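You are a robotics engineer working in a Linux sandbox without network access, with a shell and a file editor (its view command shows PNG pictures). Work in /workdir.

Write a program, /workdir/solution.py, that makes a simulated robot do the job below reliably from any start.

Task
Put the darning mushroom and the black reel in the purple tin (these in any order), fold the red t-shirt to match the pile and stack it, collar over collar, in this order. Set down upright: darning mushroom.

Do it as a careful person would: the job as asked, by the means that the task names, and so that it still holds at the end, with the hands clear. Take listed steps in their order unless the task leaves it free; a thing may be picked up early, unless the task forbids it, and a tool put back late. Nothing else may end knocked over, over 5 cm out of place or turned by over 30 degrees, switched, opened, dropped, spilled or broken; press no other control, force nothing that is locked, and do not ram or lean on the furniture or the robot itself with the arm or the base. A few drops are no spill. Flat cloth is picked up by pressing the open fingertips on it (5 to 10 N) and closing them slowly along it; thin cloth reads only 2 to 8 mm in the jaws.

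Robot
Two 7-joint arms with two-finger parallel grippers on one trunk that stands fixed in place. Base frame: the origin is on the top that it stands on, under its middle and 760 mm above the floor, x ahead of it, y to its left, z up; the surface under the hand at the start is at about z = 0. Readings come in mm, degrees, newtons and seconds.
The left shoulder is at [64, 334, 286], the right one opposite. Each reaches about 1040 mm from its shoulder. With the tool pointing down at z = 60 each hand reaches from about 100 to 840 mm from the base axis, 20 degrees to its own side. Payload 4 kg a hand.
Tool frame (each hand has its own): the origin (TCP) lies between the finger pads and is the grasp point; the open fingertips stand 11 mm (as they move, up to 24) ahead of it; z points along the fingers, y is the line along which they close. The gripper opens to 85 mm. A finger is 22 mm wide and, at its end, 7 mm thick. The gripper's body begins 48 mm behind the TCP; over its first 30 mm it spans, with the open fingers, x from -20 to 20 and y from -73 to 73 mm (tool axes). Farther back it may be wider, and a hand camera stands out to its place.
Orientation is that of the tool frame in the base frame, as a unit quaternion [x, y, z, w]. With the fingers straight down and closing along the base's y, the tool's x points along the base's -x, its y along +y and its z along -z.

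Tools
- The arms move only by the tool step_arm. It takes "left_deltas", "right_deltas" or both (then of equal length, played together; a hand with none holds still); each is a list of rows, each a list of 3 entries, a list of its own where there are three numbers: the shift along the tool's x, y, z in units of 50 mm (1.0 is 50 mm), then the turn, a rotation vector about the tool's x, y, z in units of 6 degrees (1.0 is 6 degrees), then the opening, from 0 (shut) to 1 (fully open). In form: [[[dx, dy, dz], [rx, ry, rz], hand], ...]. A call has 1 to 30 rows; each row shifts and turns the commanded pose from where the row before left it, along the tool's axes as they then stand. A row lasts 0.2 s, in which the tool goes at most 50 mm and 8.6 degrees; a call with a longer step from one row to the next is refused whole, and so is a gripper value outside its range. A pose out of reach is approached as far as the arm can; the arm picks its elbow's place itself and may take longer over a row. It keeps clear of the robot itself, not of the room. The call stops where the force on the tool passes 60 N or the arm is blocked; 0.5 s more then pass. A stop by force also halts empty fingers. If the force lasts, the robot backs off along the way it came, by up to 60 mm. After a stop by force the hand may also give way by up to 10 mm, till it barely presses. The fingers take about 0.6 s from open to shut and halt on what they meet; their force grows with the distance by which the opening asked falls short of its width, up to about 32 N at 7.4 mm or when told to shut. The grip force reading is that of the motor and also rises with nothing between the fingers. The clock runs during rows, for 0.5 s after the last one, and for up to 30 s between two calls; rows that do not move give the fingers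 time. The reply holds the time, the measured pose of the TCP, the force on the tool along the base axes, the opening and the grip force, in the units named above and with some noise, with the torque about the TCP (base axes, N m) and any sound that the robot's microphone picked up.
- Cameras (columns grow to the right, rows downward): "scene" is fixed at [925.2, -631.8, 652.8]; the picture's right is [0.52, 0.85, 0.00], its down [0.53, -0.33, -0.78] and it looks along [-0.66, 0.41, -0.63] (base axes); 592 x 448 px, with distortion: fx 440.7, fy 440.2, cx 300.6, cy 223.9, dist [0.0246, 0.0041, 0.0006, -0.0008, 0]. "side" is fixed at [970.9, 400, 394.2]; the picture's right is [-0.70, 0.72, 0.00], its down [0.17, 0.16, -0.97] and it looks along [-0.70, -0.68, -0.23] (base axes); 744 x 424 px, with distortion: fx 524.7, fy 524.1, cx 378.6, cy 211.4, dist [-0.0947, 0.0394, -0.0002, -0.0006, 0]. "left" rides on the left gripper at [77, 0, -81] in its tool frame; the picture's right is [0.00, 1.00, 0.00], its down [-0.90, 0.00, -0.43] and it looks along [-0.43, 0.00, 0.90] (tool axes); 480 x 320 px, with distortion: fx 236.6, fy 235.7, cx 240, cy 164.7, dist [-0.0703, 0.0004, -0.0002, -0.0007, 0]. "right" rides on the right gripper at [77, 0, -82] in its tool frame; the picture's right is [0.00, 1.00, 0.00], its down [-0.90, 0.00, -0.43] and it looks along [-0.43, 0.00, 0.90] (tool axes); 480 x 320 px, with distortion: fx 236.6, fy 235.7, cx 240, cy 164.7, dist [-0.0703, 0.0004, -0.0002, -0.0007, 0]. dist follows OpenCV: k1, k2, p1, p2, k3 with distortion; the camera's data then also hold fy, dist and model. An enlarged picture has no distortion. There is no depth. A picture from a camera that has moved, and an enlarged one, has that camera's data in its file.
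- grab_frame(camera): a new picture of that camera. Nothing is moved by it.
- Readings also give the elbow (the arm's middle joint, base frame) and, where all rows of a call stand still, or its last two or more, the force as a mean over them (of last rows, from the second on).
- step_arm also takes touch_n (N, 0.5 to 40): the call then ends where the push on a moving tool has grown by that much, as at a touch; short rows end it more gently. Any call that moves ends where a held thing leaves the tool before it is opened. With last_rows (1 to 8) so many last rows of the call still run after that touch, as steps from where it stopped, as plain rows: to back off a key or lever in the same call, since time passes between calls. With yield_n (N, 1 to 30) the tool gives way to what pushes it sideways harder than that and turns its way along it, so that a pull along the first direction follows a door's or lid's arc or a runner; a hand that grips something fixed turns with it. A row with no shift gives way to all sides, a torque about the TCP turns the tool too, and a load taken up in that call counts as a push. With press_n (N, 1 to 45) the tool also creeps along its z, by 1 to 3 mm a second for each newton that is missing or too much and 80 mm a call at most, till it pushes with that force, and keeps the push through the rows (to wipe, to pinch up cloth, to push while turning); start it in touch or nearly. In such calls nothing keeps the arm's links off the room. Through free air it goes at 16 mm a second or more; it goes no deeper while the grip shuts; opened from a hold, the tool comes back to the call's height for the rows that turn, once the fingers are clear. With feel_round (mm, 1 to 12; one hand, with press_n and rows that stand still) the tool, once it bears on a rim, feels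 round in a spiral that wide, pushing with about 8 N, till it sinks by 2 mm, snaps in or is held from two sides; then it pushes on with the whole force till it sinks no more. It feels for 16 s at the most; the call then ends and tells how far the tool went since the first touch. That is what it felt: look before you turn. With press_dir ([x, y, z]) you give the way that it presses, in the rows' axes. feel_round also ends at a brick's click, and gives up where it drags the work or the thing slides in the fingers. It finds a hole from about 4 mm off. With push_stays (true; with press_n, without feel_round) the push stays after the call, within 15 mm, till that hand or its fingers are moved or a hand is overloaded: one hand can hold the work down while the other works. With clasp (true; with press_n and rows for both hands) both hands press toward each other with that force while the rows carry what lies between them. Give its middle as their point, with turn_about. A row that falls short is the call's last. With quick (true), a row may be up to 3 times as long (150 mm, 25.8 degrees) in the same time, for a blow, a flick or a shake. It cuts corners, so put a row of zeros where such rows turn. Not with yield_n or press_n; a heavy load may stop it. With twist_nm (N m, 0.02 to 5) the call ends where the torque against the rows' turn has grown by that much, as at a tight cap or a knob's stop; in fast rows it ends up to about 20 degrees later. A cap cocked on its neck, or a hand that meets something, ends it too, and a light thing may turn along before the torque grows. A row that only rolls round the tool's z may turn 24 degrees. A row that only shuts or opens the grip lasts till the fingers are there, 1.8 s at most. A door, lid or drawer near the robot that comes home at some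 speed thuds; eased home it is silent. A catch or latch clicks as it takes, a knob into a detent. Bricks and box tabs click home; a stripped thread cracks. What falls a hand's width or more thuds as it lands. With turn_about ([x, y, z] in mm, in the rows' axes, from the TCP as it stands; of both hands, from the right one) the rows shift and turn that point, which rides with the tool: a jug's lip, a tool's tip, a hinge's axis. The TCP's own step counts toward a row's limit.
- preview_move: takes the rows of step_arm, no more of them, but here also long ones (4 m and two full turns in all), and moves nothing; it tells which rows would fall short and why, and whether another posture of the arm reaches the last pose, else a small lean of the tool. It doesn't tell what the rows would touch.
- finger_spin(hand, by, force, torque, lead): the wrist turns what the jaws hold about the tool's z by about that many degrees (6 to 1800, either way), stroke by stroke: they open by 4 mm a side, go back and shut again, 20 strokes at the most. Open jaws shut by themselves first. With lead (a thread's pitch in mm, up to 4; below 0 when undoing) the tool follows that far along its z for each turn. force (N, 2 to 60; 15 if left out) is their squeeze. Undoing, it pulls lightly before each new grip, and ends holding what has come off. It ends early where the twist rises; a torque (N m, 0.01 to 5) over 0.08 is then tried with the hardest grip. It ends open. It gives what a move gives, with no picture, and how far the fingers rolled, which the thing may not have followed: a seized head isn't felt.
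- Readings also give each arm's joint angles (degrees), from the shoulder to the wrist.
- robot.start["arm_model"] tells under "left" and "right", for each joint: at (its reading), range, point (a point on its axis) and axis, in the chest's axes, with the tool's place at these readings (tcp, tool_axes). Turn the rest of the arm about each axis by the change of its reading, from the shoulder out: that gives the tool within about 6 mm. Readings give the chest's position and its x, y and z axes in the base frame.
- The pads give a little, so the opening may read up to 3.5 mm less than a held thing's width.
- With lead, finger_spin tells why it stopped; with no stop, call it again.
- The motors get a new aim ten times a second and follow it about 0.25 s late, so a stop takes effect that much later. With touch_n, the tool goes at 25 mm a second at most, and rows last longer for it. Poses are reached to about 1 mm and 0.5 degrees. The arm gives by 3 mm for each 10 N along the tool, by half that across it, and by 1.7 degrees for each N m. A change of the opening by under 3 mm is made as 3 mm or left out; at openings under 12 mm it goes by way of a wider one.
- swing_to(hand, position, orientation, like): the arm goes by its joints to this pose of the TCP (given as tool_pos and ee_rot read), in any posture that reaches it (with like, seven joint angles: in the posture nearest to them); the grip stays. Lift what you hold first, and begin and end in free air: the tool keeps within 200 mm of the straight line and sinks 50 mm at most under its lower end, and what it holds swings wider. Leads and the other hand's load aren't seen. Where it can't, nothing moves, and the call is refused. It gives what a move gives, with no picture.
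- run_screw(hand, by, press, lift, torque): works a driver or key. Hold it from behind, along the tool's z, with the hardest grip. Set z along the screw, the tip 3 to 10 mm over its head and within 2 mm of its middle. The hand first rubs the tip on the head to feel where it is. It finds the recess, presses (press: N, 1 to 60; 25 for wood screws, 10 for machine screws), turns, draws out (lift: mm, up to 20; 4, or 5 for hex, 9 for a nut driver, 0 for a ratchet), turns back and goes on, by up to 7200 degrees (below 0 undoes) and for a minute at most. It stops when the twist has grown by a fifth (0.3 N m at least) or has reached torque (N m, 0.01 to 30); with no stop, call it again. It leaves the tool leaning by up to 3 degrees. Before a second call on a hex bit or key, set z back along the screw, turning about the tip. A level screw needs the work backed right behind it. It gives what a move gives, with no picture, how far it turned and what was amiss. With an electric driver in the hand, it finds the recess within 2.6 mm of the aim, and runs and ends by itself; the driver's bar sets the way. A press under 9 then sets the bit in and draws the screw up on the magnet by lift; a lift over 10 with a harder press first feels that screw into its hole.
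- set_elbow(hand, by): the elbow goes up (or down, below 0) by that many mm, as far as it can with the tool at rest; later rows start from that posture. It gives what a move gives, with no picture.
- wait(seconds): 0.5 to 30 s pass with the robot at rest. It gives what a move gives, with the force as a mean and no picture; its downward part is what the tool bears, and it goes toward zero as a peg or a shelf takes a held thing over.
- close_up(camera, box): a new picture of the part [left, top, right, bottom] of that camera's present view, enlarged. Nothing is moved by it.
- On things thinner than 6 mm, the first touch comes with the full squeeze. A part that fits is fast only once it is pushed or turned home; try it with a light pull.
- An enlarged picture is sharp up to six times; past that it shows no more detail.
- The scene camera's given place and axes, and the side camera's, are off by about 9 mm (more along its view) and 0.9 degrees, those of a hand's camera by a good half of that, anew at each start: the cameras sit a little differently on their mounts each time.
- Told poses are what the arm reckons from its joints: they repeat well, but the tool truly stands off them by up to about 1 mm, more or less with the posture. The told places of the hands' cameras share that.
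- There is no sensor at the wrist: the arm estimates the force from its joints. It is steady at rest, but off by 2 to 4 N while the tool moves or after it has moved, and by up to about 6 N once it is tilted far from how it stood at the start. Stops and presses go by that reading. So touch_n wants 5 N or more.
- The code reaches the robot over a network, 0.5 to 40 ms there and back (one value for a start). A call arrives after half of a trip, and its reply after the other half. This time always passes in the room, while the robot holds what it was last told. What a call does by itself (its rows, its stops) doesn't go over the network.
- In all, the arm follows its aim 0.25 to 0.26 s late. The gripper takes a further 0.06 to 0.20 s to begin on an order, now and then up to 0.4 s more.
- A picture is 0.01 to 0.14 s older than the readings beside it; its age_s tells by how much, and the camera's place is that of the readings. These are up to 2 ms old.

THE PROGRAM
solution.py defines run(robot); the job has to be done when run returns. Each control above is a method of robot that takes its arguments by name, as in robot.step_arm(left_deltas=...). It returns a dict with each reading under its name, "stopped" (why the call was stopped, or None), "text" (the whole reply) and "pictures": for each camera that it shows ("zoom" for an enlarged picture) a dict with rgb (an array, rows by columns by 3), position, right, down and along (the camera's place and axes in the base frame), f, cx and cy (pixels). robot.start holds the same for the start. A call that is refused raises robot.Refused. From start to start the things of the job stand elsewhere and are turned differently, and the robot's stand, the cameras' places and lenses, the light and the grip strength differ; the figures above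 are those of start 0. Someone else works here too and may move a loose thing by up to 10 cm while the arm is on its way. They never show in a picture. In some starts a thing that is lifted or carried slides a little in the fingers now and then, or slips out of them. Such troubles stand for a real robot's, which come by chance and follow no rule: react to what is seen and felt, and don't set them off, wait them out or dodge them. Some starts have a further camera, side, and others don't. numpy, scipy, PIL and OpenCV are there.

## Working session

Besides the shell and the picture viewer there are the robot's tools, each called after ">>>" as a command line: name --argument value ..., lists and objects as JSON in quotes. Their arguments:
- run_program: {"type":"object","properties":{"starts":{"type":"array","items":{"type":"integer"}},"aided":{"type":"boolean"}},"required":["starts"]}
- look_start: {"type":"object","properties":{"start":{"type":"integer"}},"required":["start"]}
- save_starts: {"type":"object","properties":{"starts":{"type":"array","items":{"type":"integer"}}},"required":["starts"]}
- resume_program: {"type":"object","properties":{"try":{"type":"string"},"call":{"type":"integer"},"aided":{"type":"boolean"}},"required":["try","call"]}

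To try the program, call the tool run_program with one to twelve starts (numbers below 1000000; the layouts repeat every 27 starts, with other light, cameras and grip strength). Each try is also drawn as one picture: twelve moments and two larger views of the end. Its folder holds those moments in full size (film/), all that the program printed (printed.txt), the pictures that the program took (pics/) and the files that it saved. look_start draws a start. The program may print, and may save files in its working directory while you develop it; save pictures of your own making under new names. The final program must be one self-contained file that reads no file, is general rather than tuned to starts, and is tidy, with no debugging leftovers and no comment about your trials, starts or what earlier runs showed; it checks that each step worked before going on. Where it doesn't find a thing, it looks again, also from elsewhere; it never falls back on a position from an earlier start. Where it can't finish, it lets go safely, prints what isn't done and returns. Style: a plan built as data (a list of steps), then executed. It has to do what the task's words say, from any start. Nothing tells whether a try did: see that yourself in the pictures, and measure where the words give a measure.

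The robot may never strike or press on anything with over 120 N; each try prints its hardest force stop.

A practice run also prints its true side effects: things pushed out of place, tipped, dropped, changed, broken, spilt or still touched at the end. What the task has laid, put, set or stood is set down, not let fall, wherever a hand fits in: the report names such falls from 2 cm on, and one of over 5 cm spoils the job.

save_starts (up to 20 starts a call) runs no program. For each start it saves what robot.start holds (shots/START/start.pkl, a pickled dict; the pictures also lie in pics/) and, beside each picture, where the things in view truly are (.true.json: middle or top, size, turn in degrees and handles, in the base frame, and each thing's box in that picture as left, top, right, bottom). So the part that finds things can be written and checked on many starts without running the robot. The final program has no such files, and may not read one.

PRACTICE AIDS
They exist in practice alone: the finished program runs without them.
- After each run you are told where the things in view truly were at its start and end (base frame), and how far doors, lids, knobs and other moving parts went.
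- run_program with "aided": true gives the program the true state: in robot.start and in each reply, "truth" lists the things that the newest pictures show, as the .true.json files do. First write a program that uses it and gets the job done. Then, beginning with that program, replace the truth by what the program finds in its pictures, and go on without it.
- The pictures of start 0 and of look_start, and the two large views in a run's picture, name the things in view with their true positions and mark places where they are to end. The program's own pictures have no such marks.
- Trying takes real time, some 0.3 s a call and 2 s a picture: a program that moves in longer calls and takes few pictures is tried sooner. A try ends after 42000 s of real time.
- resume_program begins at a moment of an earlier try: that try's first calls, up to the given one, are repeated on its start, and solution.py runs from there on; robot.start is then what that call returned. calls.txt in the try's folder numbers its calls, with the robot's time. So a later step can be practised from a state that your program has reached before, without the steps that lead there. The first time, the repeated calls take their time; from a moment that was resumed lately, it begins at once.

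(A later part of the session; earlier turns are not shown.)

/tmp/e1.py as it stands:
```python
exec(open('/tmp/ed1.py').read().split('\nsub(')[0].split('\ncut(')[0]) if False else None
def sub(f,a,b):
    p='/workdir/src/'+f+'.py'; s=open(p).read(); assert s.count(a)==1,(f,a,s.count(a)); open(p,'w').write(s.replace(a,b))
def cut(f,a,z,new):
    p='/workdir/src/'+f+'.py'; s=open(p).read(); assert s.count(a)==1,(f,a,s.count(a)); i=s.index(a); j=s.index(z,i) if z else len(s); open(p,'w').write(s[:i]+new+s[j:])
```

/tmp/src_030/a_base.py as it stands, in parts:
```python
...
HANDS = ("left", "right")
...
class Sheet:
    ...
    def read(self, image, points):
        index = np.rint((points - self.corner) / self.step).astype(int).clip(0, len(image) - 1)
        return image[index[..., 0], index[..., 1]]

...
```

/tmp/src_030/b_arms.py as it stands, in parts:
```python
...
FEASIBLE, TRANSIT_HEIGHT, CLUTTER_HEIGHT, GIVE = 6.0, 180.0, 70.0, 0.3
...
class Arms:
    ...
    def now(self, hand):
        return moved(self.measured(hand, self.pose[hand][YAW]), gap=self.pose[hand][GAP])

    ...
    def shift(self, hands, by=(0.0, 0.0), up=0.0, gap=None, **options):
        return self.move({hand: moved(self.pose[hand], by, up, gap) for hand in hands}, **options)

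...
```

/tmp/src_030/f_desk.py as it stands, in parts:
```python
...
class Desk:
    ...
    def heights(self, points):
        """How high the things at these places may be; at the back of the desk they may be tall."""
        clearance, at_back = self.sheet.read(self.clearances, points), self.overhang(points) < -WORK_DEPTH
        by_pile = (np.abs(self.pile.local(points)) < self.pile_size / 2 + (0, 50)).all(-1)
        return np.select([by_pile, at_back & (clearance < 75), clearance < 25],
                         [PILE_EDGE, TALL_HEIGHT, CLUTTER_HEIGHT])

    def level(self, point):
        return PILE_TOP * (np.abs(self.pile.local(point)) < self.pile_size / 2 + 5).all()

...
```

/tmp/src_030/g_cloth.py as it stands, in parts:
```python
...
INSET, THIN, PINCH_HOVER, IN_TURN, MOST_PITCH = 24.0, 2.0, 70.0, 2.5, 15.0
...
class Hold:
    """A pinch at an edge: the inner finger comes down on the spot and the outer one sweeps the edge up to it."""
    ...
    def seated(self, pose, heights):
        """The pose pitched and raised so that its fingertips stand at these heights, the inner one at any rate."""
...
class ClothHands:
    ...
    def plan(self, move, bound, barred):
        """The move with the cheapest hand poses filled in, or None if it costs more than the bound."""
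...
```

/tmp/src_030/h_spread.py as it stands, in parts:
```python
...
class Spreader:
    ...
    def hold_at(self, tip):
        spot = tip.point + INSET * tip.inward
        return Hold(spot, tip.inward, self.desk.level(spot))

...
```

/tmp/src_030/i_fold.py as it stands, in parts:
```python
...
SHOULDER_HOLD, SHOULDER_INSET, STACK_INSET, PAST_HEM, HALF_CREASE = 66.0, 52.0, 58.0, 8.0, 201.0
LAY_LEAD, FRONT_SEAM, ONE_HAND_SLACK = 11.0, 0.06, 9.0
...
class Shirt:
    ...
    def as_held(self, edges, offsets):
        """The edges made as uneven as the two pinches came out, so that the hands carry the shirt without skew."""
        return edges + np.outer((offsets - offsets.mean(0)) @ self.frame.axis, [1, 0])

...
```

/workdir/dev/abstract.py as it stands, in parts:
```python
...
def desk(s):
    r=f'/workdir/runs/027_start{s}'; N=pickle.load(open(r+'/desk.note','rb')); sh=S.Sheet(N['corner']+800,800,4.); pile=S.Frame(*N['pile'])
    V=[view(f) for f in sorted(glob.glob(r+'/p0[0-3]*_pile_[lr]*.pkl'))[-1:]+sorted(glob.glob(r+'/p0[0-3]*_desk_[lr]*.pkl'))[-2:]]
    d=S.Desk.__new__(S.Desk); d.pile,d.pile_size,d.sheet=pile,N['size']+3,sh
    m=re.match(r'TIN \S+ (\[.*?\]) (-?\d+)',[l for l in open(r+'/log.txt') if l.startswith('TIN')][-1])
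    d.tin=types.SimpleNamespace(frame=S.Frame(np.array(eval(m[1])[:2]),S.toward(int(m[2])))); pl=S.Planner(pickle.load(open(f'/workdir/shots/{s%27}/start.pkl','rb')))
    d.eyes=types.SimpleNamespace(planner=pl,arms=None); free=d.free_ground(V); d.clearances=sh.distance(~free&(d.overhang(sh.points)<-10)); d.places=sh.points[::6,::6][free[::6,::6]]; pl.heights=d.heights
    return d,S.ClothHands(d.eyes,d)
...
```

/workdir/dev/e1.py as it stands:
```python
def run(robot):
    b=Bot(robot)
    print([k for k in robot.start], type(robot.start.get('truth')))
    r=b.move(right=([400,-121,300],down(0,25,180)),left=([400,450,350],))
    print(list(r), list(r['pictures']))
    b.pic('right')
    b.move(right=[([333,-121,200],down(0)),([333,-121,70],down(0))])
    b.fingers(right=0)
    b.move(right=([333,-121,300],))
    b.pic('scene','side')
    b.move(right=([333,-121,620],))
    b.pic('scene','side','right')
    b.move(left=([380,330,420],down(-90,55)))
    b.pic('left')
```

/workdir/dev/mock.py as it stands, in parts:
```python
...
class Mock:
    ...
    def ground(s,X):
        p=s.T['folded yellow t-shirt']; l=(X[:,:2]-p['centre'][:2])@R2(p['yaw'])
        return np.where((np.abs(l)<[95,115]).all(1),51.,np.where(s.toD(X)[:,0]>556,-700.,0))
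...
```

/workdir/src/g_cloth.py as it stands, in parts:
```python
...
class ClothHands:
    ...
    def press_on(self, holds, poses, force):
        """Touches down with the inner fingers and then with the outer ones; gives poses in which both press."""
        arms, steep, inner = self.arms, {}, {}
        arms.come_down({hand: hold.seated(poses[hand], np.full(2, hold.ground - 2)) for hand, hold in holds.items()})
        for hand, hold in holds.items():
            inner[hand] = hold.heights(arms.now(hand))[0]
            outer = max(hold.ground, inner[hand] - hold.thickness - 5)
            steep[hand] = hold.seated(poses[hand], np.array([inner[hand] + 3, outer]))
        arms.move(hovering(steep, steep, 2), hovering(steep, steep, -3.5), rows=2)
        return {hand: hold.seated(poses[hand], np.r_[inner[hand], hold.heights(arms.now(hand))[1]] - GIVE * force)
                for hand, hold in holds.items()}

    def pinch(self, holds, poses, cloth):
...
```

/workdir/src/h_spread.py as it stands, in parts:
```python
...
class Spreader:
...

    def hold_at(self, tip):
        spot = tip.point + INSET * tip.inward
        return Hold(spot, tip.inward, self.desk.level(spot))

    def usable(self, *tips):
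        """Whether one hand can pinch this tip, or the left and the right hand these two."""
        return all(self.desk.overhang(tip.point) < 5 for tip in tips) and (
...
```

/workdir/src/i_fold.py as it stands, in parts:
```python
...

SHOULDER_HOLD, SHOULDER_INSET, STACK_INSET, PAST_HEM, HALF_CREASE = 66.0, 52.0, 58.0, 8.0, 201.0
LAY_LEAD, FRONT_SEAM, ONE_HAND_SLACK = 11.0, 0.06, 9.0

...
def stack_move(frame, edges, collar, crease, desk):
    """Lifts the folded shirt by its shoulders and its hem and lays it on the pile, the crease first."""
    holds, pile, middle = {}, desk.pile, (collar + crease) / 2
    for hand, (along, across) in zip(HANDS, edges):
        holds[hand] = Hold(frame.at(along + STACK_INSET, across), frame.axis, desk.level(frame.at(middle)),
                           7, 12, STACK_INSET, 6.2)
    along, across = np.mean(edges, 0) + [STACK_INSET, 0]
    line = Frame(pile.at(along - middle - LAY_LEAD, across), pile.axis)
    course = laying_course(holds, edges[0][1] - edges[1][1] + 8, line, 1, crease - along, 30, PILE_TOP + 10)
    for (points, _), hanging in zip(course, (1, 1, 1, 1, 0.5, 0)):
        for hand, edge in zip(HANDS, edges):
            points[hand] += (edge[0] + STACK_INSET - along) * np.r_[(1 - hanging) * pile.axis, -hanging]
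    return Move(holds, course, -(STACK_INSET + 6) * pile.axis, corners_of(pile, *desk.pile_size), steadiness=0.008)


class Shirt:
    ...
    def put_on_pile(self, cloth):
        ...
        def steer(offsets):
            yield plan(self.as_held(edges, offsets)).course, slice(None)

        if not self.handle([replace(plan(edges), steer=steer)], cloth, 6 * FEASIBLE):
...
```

```bash
cd /workdir; cat > /tmp/e40.py <<'EOF'
exec(open('/tmp/e1.py').read())
sub('i_fold','66.0, 52.0, 58.0, 8.0, 201.0','66.0, 52.0, 68.0, 8.0, 201.0')
sub('i_fold','7, 12, STACK_INSET, 6.2)','7, 12, STACK_INSET, 7.2)')
sub('i_fold','''            yield plan(self.as_held(edges, offsets)).course, slice(None)
''','''            course = plan(self.as_held(edges, offsets)).course
            yield course, slice(1)
            yield course, slice(1, 2)
            self.eyes.arms.shift(HANDS, rows=SETTLING_ROWS)
            yield course, slice(2, None)
''')
sub('i_fold','LAY_LEAD, FRONT_SEAM, ONE_HAND_SLACK = 11.0, 0.06, 9.0','LAY_LEAD, FRONT_SEAM, ONE_HAND_SLACK, SETTLING_ROWS = 11.0, 0.06, 9.0, 4')
sub('g_cloth','''        """Touches down with the inner fingers and then with the outer ones; gives poses in which both press."""
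        arms, steep, inner = self.arms, {}, {}
''','''        """Touches down with the inner fingers and then with the outer ones; gives poses in which both press.

        An outer finger that comes down beside the pile stays high enough to pass over its top.
        """
        arms, steep, inner, pressed = self.arms, {}, {}, {}
''')
sub('g_cloth','''        return {hand: hold.seated(poses[hand], np.r_[inner[hand], hold.heights(arms.now(hand))[1]] - GIVE * force)
                for hand, hold in holds.items()}
''','''        for hand, hold in holds.items():
            outer = max(hold.heights(arms.now(hand))[1], hold.ground or -np.inf)
            pressed[hand] = hold.seated(poses[hand], np.array([inner[hand], outer]) - GIVE * force)
        return pressed
''')
sub('h_spread','''    def hold_at(self, tip):
        spot = tip.point + INSET * tip.inward
        return Hold(spot, tip.inward, self.desk.level(spot))
''','''    def hold_at(self, tip):
        """A pinch at a tip; on the pile it reaches in farther, to where the inner finger finds firm ground."""
        inset = 2 * INSET if self.desk.level(tip.point + 2 * INSET * tip.inward) else INSET
        spot = tip.point + inset * tip.inward
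        return Hold(spot, tip.inward, self.desk.level(spot), inset=inset)
''')
EOF
python3 /tmp/e40.py; awk 'length>120' src/*.py; cat dev/e6.py; cat dev/mock.py | head -60
```

```text
PILE_RIM = -10.0
_g = Arms.gap
Arms.gap = lambda s, h: 7.0 if 0.5 < _g(s, h) < 5 else _g(s, h)
def experiment(robot):
    job = Job(robot)
    job.eyes.calibrate(); job.find_tin(); job.survey_desk()
    job.shirt.desk.pile_size = np.array([223., 186.]); sh = job.shirt; P = sh.spreader.placer
    r = min((r for r in P.relays if r.finishes), key=lambda r: P.rankings[r, True][0][0]); fr = r.result(P.rankings[r, True][0][1])
    m = robot.r; c = [v for v in vars(m).values() if hasattr(v, "uv")][0]
    def put(uv): c.X = np.c_[fr.at(uv[:, :1], uv[:, 1:]), np.zeros(len(uv))]
    put(c.uv.copy()); sh.expected = corners_of(Frame(fr.at(220), fr.axis), 440, 490)
    def strip():
        uv = c.uv.copy(); uv[:, 1] = np.where(np.abs(uv[:, 1]) > 94, np.sign(uv[:, 1]) * 188 - uv[:, 1], uv[:, 1]); put(uv)
    for f in (sh.spread, lambda: sh.fold_side(1), strip, lambda: sh.fold_side(-1), sh.halve, sh.stack):
        try: f()
        except Trouble as e: print(e); job.let_go()
_run = experiment
"""Local stand-in: IK arms, a crude cloth without self-collision, and flat-shaded pictures."""
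import sys,os,json,glob,time,pickle,numpy as np,cv2
sys.path.insert(0,'/workdir/dev')
from common import load,proj
from kin import Arm
from scipy.spatial.transform import Rotation as Rot
from scipy.spatial import Delaunay
HALF=np.array([(0,158),(266,160),(256,200),(335,248),(392,165),(440,54),(426,28),(423,0)],float); POLY=np.r_[HALF,HALF[-2::-1]*[1,-1]]
def R2(a): a=np.radians(a); return np.array([[np.cos(a),-np.sin(a)],[np.sin(a),np.cos(a)]])
class Cloth:
    def __init__(s,centre,rng,state):
        P=[]
        for a,b in zip(POLY,np.roll(POLY,-1,0)):
            n=max(1,round(np.linalg.norm(b-a)/22)); P+=[a+(b-a)*k/n for k in range(n)]
        c=POLY.astype('f4')
        P+=[(u,v+(i%2)*11) for i,u in enumerate(np.arange(0,440,19.)) for v in np.arange(-250,250,22.) if cv2.pointPolygonTest(c,(u,v+(i%2)*11),True)>12]
        s.uv=P=np.array(P); T=Delaunay(P).simplices; s.T=T=T[[cv2.pointPolygonTest(c,tuple(P[t].mean(0)),True)>0.5 for t in T]]
        E=np.unique(np.sort(np.r_[T[:,:2],T[:,1:],T[:,::2]],1),axis=0); s.groups=[]; E=list(map(tuple,E))
        while E:
            used=set(); g=[]; rest=[]
            for e in E:
                if e[0] in used or e[1] in used: rest.append(e)
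                else: g.append(e); used|=set(e)
            g=np.array(g); s.groups.append((g[:,0],g[:,1],np.linalg.norm(P[g[:,0]]-P[g[:,1]],axis=1))); E=rest
        s.idx=[np.linalg.norm(P-k,axis=1).argmin() for k in((0,158),(0,-158),(335,-248),(335,248),(423,0))]
        X=P-[200,0]
        if state=='heap':
            for k in range(4):
                X=X-X.mean(0); n=R2(rng.uniform(0,360))[0]; d=X@n-rng.uniform(15,50); X=X-2*np.maximum(d,0)[:,None]*n
            X=X-X.mean(0)
        else: X=(X*[1,state[1]])@R2(state[0]).T
        s.X=np.c_[X+centre,np.zeros(len(X))]; s.pins={}
    def step(s,tips,ground):
        if not s.pins: return
        X=s.X; w=np.ones(len(X))
        for h,(i,o) in s.pins.items(): X[i]=tips[h]+o; w[i]=0
        for it in range(3):
            old=X.copy(); g=ground(X); X[:,2]=np.where(w>0,np.maximum(X[:,2]-5,np.minimum(g,X[:,2]+3)),X[:,2])
            for k in range(4):
                for h,(i,o) in s.pins.items():
                    d=X-X[i[0]]; L=np.linalg.norm(d,axis=1)+1e-9; m=np.linalg.norm(s.uv-s.uv[i[0]],axis=1)*1.03+8
                    X-=d*(np.maximum(L-m,0)/L*w)[:,None]
                ww=w*np.where(X[:,2]<=g+.5,.25,1)
                for a,b,L0 in s.groups:
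                    d=X[b]-X[a]; L=np.linalg.norm(d,axis=1)+1e-9; e=L-L0; e=np.where((e<0)&(ww[a]+ww[b]<.6),e*.05,np.where(e<0,e*.8,e))
                    c=d*(e/L/(ww[a]+ww[b]+1e-9))[:,None]; X[a]+=c*ww[a,None]; X[b]-=c*ww[b,None]
                X[:,2]=np.where(w>0,np.maximum(X[:,2],np.minimum(g,old[:,2]+3)),X[:,2])
            st=(X[:,2]<=g+.5)&(w>0); m=np.linalg.norm(X[st,:2]-old[st,:2],axis=1)+1e-9
            X[st,:2]=old[st,:2]+(X[st,:2]-old[st,:2])*(np.maximum(m-.8,0)/m)[:,None]
class Mock:
    class Refused(Exception): pass
    def __init__(s,i,state='heap',seed=0):
        s.start=load(i); s.st={k:v for k,v in s.start.items() if k not in('pictures',)}; s.st['pictures']={}
        s.arm={h:Arm(s.start,h) for h in('left','right')}; s.q={h:s.arm[h].q0.copy() for h in s.arm}; s.t=0; s.calls=0
        s.cmd={h:(np.array(s.st[h+'_tool_pos'],float),Rot.from_quat(s.st[h+'_ee_rot'])) for h in s.arm}; s.gap={h:85. for h in s.arm}
        T={}
        for j in ([i,1] if i in(1,2,5,6,7,10,16,21,22,23) else [i] if i==11 else [i,0,4,8,9,13,14,3]):
          for f in glob.glob(f'/workdir/shots/{j}/pics/*.true.json'):
            for t in json.load(open(f))['things']:
                if 'centre' in t: T.setdefault(t['name'],t)
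```

```bash
cd /workdir; ls; cat build.sh; cat dev/limit.py; cat dev/e6.py; wc -l src/*.py; cat dev/hooks.py
```

```text
__pycache__
build.sh
dev
keep
mock
pics
runs
shots
solution.py
src
start0
view
#!/bin/sh
# usage: build.sh [extra dev files]; with no argument builds the plain program
cd /workdir; cat src/*.py "$@" > solution.py
DEV["limit"] = 16200

PILE_RIM = -10.0
_g = Arms.gap
Arms.gap = lambda s, h: 7.0 if 0.5 < _g(s, h) < 5 else _g(s, h)
def experiment(robot):
    job = Job(robot)
    job.eyes.calibrate(); job.find_tin(); job.survey_desk()
    job.shirt.desk.pile_size = np.array([223., 186.]); sh = job.shirt; P = sh.spreader.placer
    r = min((r for r in P.relays if r.finishes), key=lambda r: P.rankings[r, True][0][0]); fr = r.result(P.rankings[r, True][0][1])
    m = robot.r; c = [v for v in vars(m).values() if hasattr(v, "uv")][0]
    def put(uv): c.X = np.c_[fr.at(uv[:, :1], uv[:, 1:]), np.zeros(len(uv))]
    put(c.uv.copy()); sh.expected = corners_of(Frame(fr.at(220), fr.axis), 440, 490)
    def strip():
        uv = c.uv.copy(); uv[:, 1] = np.where(np.abs(uv[:, 1]) > 94, np.sign(uv[:, 1]) * 188 - uv[:, 1], uv[:, 1]); put(uv)
    for f in (sh.spread, lambda: sh.fold_side(1), strip, lambda: sh.fold_side(-1), sh.halve, sh.stack):
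        try: f()
        except Trouble as e: print(e); job.let_go()
_run = experiment
   119 src/a_base.py
   385 src/b_arms.py
   293 src/c_sight.py
   155 src/d_shirt.py
   229 src/e_tin.py
    77 src/f_desk.py
   381 src/g_cloth.py
   301 src/h_spread.py
   235 src/i_fold.py
    78 src/j_job.py
  2253 total


# ================================================================ development hooks
import builtins, pickle, time, traceback
MOCK = globals().get("MOCK", False)
DEV = dict(n=0, tag="start", job=None, truth=None, t0=time.time(), time=0)
np.set_printoptions(precision=0, suppress=True, linewidth=250)
def log(*a):
    with open("log.txt", "a") as f: builtins.print(*a, file=f)
def ints(v): return np.rint(np.asarray(v, float)).astype(int).tolist()
def print(*a): log("##", *a); builtins.print(*a)
class Spy:
    def __init__(s, robot): s.r = robot; s.start = robot.start; s.Refused = robot.Refused
    def report(s, r, hands, what, t, goals):
        DEV["time"] = r["time"]; parts = []
        for h in hands:
            parts.append(f"{h[0]} {ints(DEV['job'].arms.measured(h, 0)[:6])} F{ints(r[h + '_ft_force'])} g{r[h + '_finger_gap']} j{ints(r[h + '_joint angles'])}".replace(", ", " "))
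        log(f"  . {DEV['tag']} t={r['time']} {what} [{time.time() - t:.0f}s]", " | ".join(parts), goals)
        for l in r["text"].split("\n"):
            if l and not l.startswith(("left_", "right_", "time", "chest")) and "joints allow" not in l: log("  !", l[:260])
    def step_arm(s, **kw):
        if time.time() - DEV["t0"] > DEV.get("limit", 14000): raise RuntimeError("dev time limit")
        t = time.time(); r = s.r.step_arm(**kw); DEV["job"].arms.reply = r
        s.report(r, [h for h in HANDS if h + "_deltas" in kw], f"n{len(kw.get('left_deltas') or kw.get('right_deltas'))}", t, "")
        return r
    def swing_to(s, **kw):
        t = time.time()
        try: r = s.r.swing_to(**kw)
        except s.Refused as e: log("  ! swing refused", kw["hand"], ints(kw["position"]), ints(kw["like"]), str(e)[:200]); raise
        DEV["job"].arms.reply = r; s.report(r, [kw["hand"]], "swing", t, "like" + str(ints(kw["like"])).replace(", ", " "))
        return r
    def preview_move(s, **kw):
        try: r = s.r.preview_move(**kw)
        except s.Refused as e: log("  ! preview refused", str(e)[:200]); raise
        log("  PREVIEW", len(kw.get('left_deltas') or kw.get('right_deltas')), r["text"][:420].replace("\n", " / ")); return r
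    def keep(s, r, key, name):
        p = dict(r["pictures"][key]); p["truth"] = r.get("truth"); p["time"] = DEV["time"]
        cam = name.lstrip("z"); p["gains"] = DEV["job"].eyes.gains[cam]; p["offset"] = np.array(DEV["job"].eyes.offsets.get(cam, np.zeros(3)))
        if DEV["job"]: p["pose"] = {h: moved(DEV["job"].arms.now(h), gap=DEV["job"].arms.gap(h)) for h in HANDS}
        DEV["file"] = f"p{DEV['n']:03d}_{DEV['tag']}_{name}.pkl"
        pickle.dump(p, open(DEV["file"], "wb")); DEV["n"] += 1
        for t in r.get("truth") or []:
            if "centre" in t or "own_corners" in t: DEV.setdefault("things", {})[t["name"]] = t
        return r
    def grab_frame(s, camera): return s.keep(s.r.grab_frame(camera=camera), camera, camera)
    def close_up(s, camera, box): return s.keep(s.r.close_up(camera=camera, box=box), "zoom", "z" + camera)
def snap(*cams):
    for c in cams:
        if c in DEV["spy"].start["pictures"] and not MOCK: DEV["spy"].grab_frame(c)
def hook(cls, name, tag=None, before=None, after=None):
    f = getattr(cls, name)
    def g(*a, **k):
        old = DEV["tag"]; DEV["tag"] = tag or old; t = time.process_time()
        try:
            if before: before(*a, **k)
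            r = f(*a, **k); DEV["cpu"] = time.process_time() - t
            if after: after(r, *a, **k)
            return r
        except Trouble as e:
            if tag: log("  trouble in", name, e)
            raise
        finally: DEV["tag"] = old
    setattr(cls, name, g)
def true(name): return DEV.get("things", {}).get(name, {})
def shirt_truth():
    t = true("red t-shirt")
    return np.array(t["own_corners"] + [t["neck"]], float) if t else None
def true_face():
    C = shirt_truth()
    if C is None: return 0
    cross = lambda a, b, c: (b[0] - a[0]) * (c[1] - a[1]) - (b[1] - a[1]) * (c[0] - a[0])
    return int(np.sign(sum(cross(C[0], C[i], C[i + 1]) for i in (1, 2)) + cross(C[2], C[4], C[3]))) * (1 if MOCK else FACE_SIGN)
FACE_SIGN = -1
def note(**kw): pickle.dump(kw, open(DEV["file"][:-4] + ".note", "wb"))
def after_look(c, shirt, *a):
    C = shirt_truth(); note(outline=c.outline)
    log(f"LOOK {DEV['file']} t={DEV['time']} wall={time.time() - DEV['t0']:.0f} spread {c.spread:.2f} truth", None if C is None else ints(C), true("red t-shirt").get("lies_open"), true("red t-shirt").get("top_z"))
hook(Job, "__init__", after=lambda r, job, robot: DEV.update(job=job))
def after_desk(r, d, eyes, tin):
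    log("DESK", ints(d.pile.origin), ints(heading(d.pile.axis)), ints(d.pile_size), "true", true("folded yellow t-shirt").get("centre"), true("folded yellow t-shirt").get("yaw"), "places", len(d.places))
    pickle.dump(dict(corner=d.sheet.corner, clear=d.clearances.astype("f2"), pile=(d.pile.origin, d.pile.axis), size=d.pile_size, places=d.places), open("desk.note", "wb"))
hook(Desk, "__init__", "desk", after=after_desk)
hook(Desk, "find_pile", "pile")
hook(Tin, "look_for", "things")
hook(Tin, "approach", "approach")
hook(Tin, "stow", "stow")
hook(Tin, "track", after=lambda r, tin, v: log("TIN", DEV["file"], ints(tin.frame.origin), ints(heading(tin.frame.axis)), "true", true("purple tin").get("centre"), true("purple tin").get("yaw")))
hook(Tin, "locate", after=lambda r, tin, t, v, near, radius: log("FIND", DEV["file"], t.name, r, ints(tin.places.get(t, [0, 0])), round(float(t.find(v, tin.places[t], 15, tin.level(tin.places[t]))[1]), 2) if r else "", "true", true(t.name).get("centre"), true(t.name).get("tilt")))
hook(Shirt, "look", "look", after=after_look)
hook(Eyes, "calibrate", "cal", after=lambda r, e: log("CAL", {h: ints(o) for h, o in e.offsets.items()}))
hook(Cloth, "recognise", after=lambda r, c: log("LIE", r[0] and (LIES.index(r[0]), ints(r[1].origin), ints(heading(r[1].axis)), round(float(c.fit(r[0])[0]), 1), list(c.corners(*r)))))
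def after_verdict(r, s, c, f):
    e = PATTERN_SHEET.read(LIES[0].errors, f.local(c.outline))
    log("VERDICT", r, f"doubts {s.doubts} rough {c.roughness(f):.2f} (mean {e.mean():.1f} p96 {np.percentile(e, 96):.0f} ridges {c.ridges():.2f}) side {s.placer.side_cost(f):.1f} end {s.placer.ending(f)[0]:.1f} least {s.placer.least_cost:.1f}")
hook(Spreader, "can_be_folded", after=after_verdict)
_neckline = neckline
def neckline(view, nape, z, colour):
    r = _neckline(view, nape, z, colour); log("NECK", DEV["file"], round(float(r), 3), "true face", true_face() if colour is is_red else "")
    if colour is is_red: note(nape=(nape.origin, nape.axis), z=z, face=true_face())
    if MOCK: return float(true_face() == -1) if colour is is_red else float(nape.axis @ MOCK_COLLAR > 0)
    return r
hook(Shirt, "shows_front", "face")
def before_folded(s, c, length): log("FOLDED", ints(length), ints(c.extent(s.frame)), "pile", ints(c.extent(s.desk.pile)), "area", ints(c.sheet.area(c.mask) / 100), "ridges", round(float(c.ridges()), 2))
hook(Shirt, "folded", before=before_folded, after=lambda r, s, c, length: log("   ->", ints(s.frame.origin), ints(heading(s.frame.axis)), ints(c.extent(s.frame)), "fill", round(float(c.sheet.area(c.mask) / np.ptp(c.extent(s.frame), axis=0).prod()), 2)))
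hook(Shirt, "stack", after=lambda r, s: MOCK or s.eyes.close_up(s.hand, s.view, at_level(corners_of(s.desk.pile, 290, 260), PILE_TOP)))
hook(Placer, "__init__", after=lambda r, p, *a: log("PLACER cpu", round(DEV["cpu"], 1), "least", round(float(p.least_cost), 1)))
hook(Placer, "ending", "rate")
hook(ClothHands, "choose", after=lambda m, *a: DEV["tag"] != "rate" and log("CHOSE", m and f"cost {m.cost:.1f} span {m.span:.0f} " + " ".join(f"{h} {ints(o.spot)} in {ints(heading(o.inward))} -> {ints(m.path[-1][h][:3])}" for h, o in m.holds.items()) + f" stroke {ints(heading(m.stroke))}", f"cpu {DEV['cpu']:.1f}"))
hook(ClothHands, "correction", after=lambda r, s, hand, hold, cloth: (note(spot=hold.spot + r, inward=hold.inward, outline=cloth.outline + r), log("CORR", DEV["file"], ints(r))))
hook(ClothHands, "find_edge", after=lambda r, s, hands, edge, z, reach: len(hands) > 1 and (note(outline=edge + (0 if r is None else r), edge=edge), log("DRIFT", DEV["file"], None if r is None else ints(r))))
hook(ClothHands, "pinch", "pinch", before=lambda s, holds, poses, c: log("PINCH", {h: (o.thickness, o.least_gap) for h, o in holds.items()}), after=lambda r, s, holds, poses, c: snap(*holds))
hook(ClothHands, "stretch", "stretch", after=lambda r, s, span: log("STRETCH", ints(span), "->", ints(r)))
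hook(ClothHands, "perform", "carry")
hook(ClothHands, "get_ready", "ready", after=lambda r, *a: r or log("NOT READY"))
hook(ClothHands, "let_go", "letgo", before=lambda s, hands, stroke: snap("scene", *hands), after=lambda r, s, hands, stroke: snap(*hands))
hook(Job, "let_go", "recover", before=lambda job: snap("scene", "side"))
for _n in ("drags", "relayings"): hook(Spreader, _n, before=lambda *a, _n=_n: log("TRY", _n))
for _n in ("fold_side", "halve", "stack"): hook(Shirt, _n, before=lambda s, *a, _n=_n: log("STEP", _n, *a))
_run = run
def run(robot):
    DEV["spy"] = Spy(robot)
    if "setup" in globals(): setup(robot)
    try: _run(DEV["spy"])
    except Exception: log(traceback.format_exc()); builtins.print(traceback.format_exc()[-600:])
    DEV["tag"] = "end"; snap("scene", "side"); log("END t", DEV["time"], "wall", round(time.time() - DEV["t0"]))

def tips_log(what, holds):
    arms = DEV["job"].arms
    log("TIPS", what, " | ".join(f"{h} z{np.round(o.heights(moved(arms.now(h), gap=arms.gap(h))), 1).tolist()} cmd{np.round(o.heights(arms.pose[h]), 1).tolist()} pitch {arms.now(h)[TILT] @ o.inward:.1f} lean {arms.now(h)[TILT] @ left_of(o.inward):.0f} F{arms.force(h)[2]:.0f} g{arms.gap(h)}" for h, o in holds.items()))
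hook(ClothHands, "press_on", after=lambda r, s, holds, poses, force: log("SEAT", {h: np.round(o.heights(r[h]) + GIVE * force, 1).tolist() for h, o in holds.items()}))
hook(ClothHands, "pinch", after=lambda r, s, holds, poses, c: tips_log("shut", holds))
```

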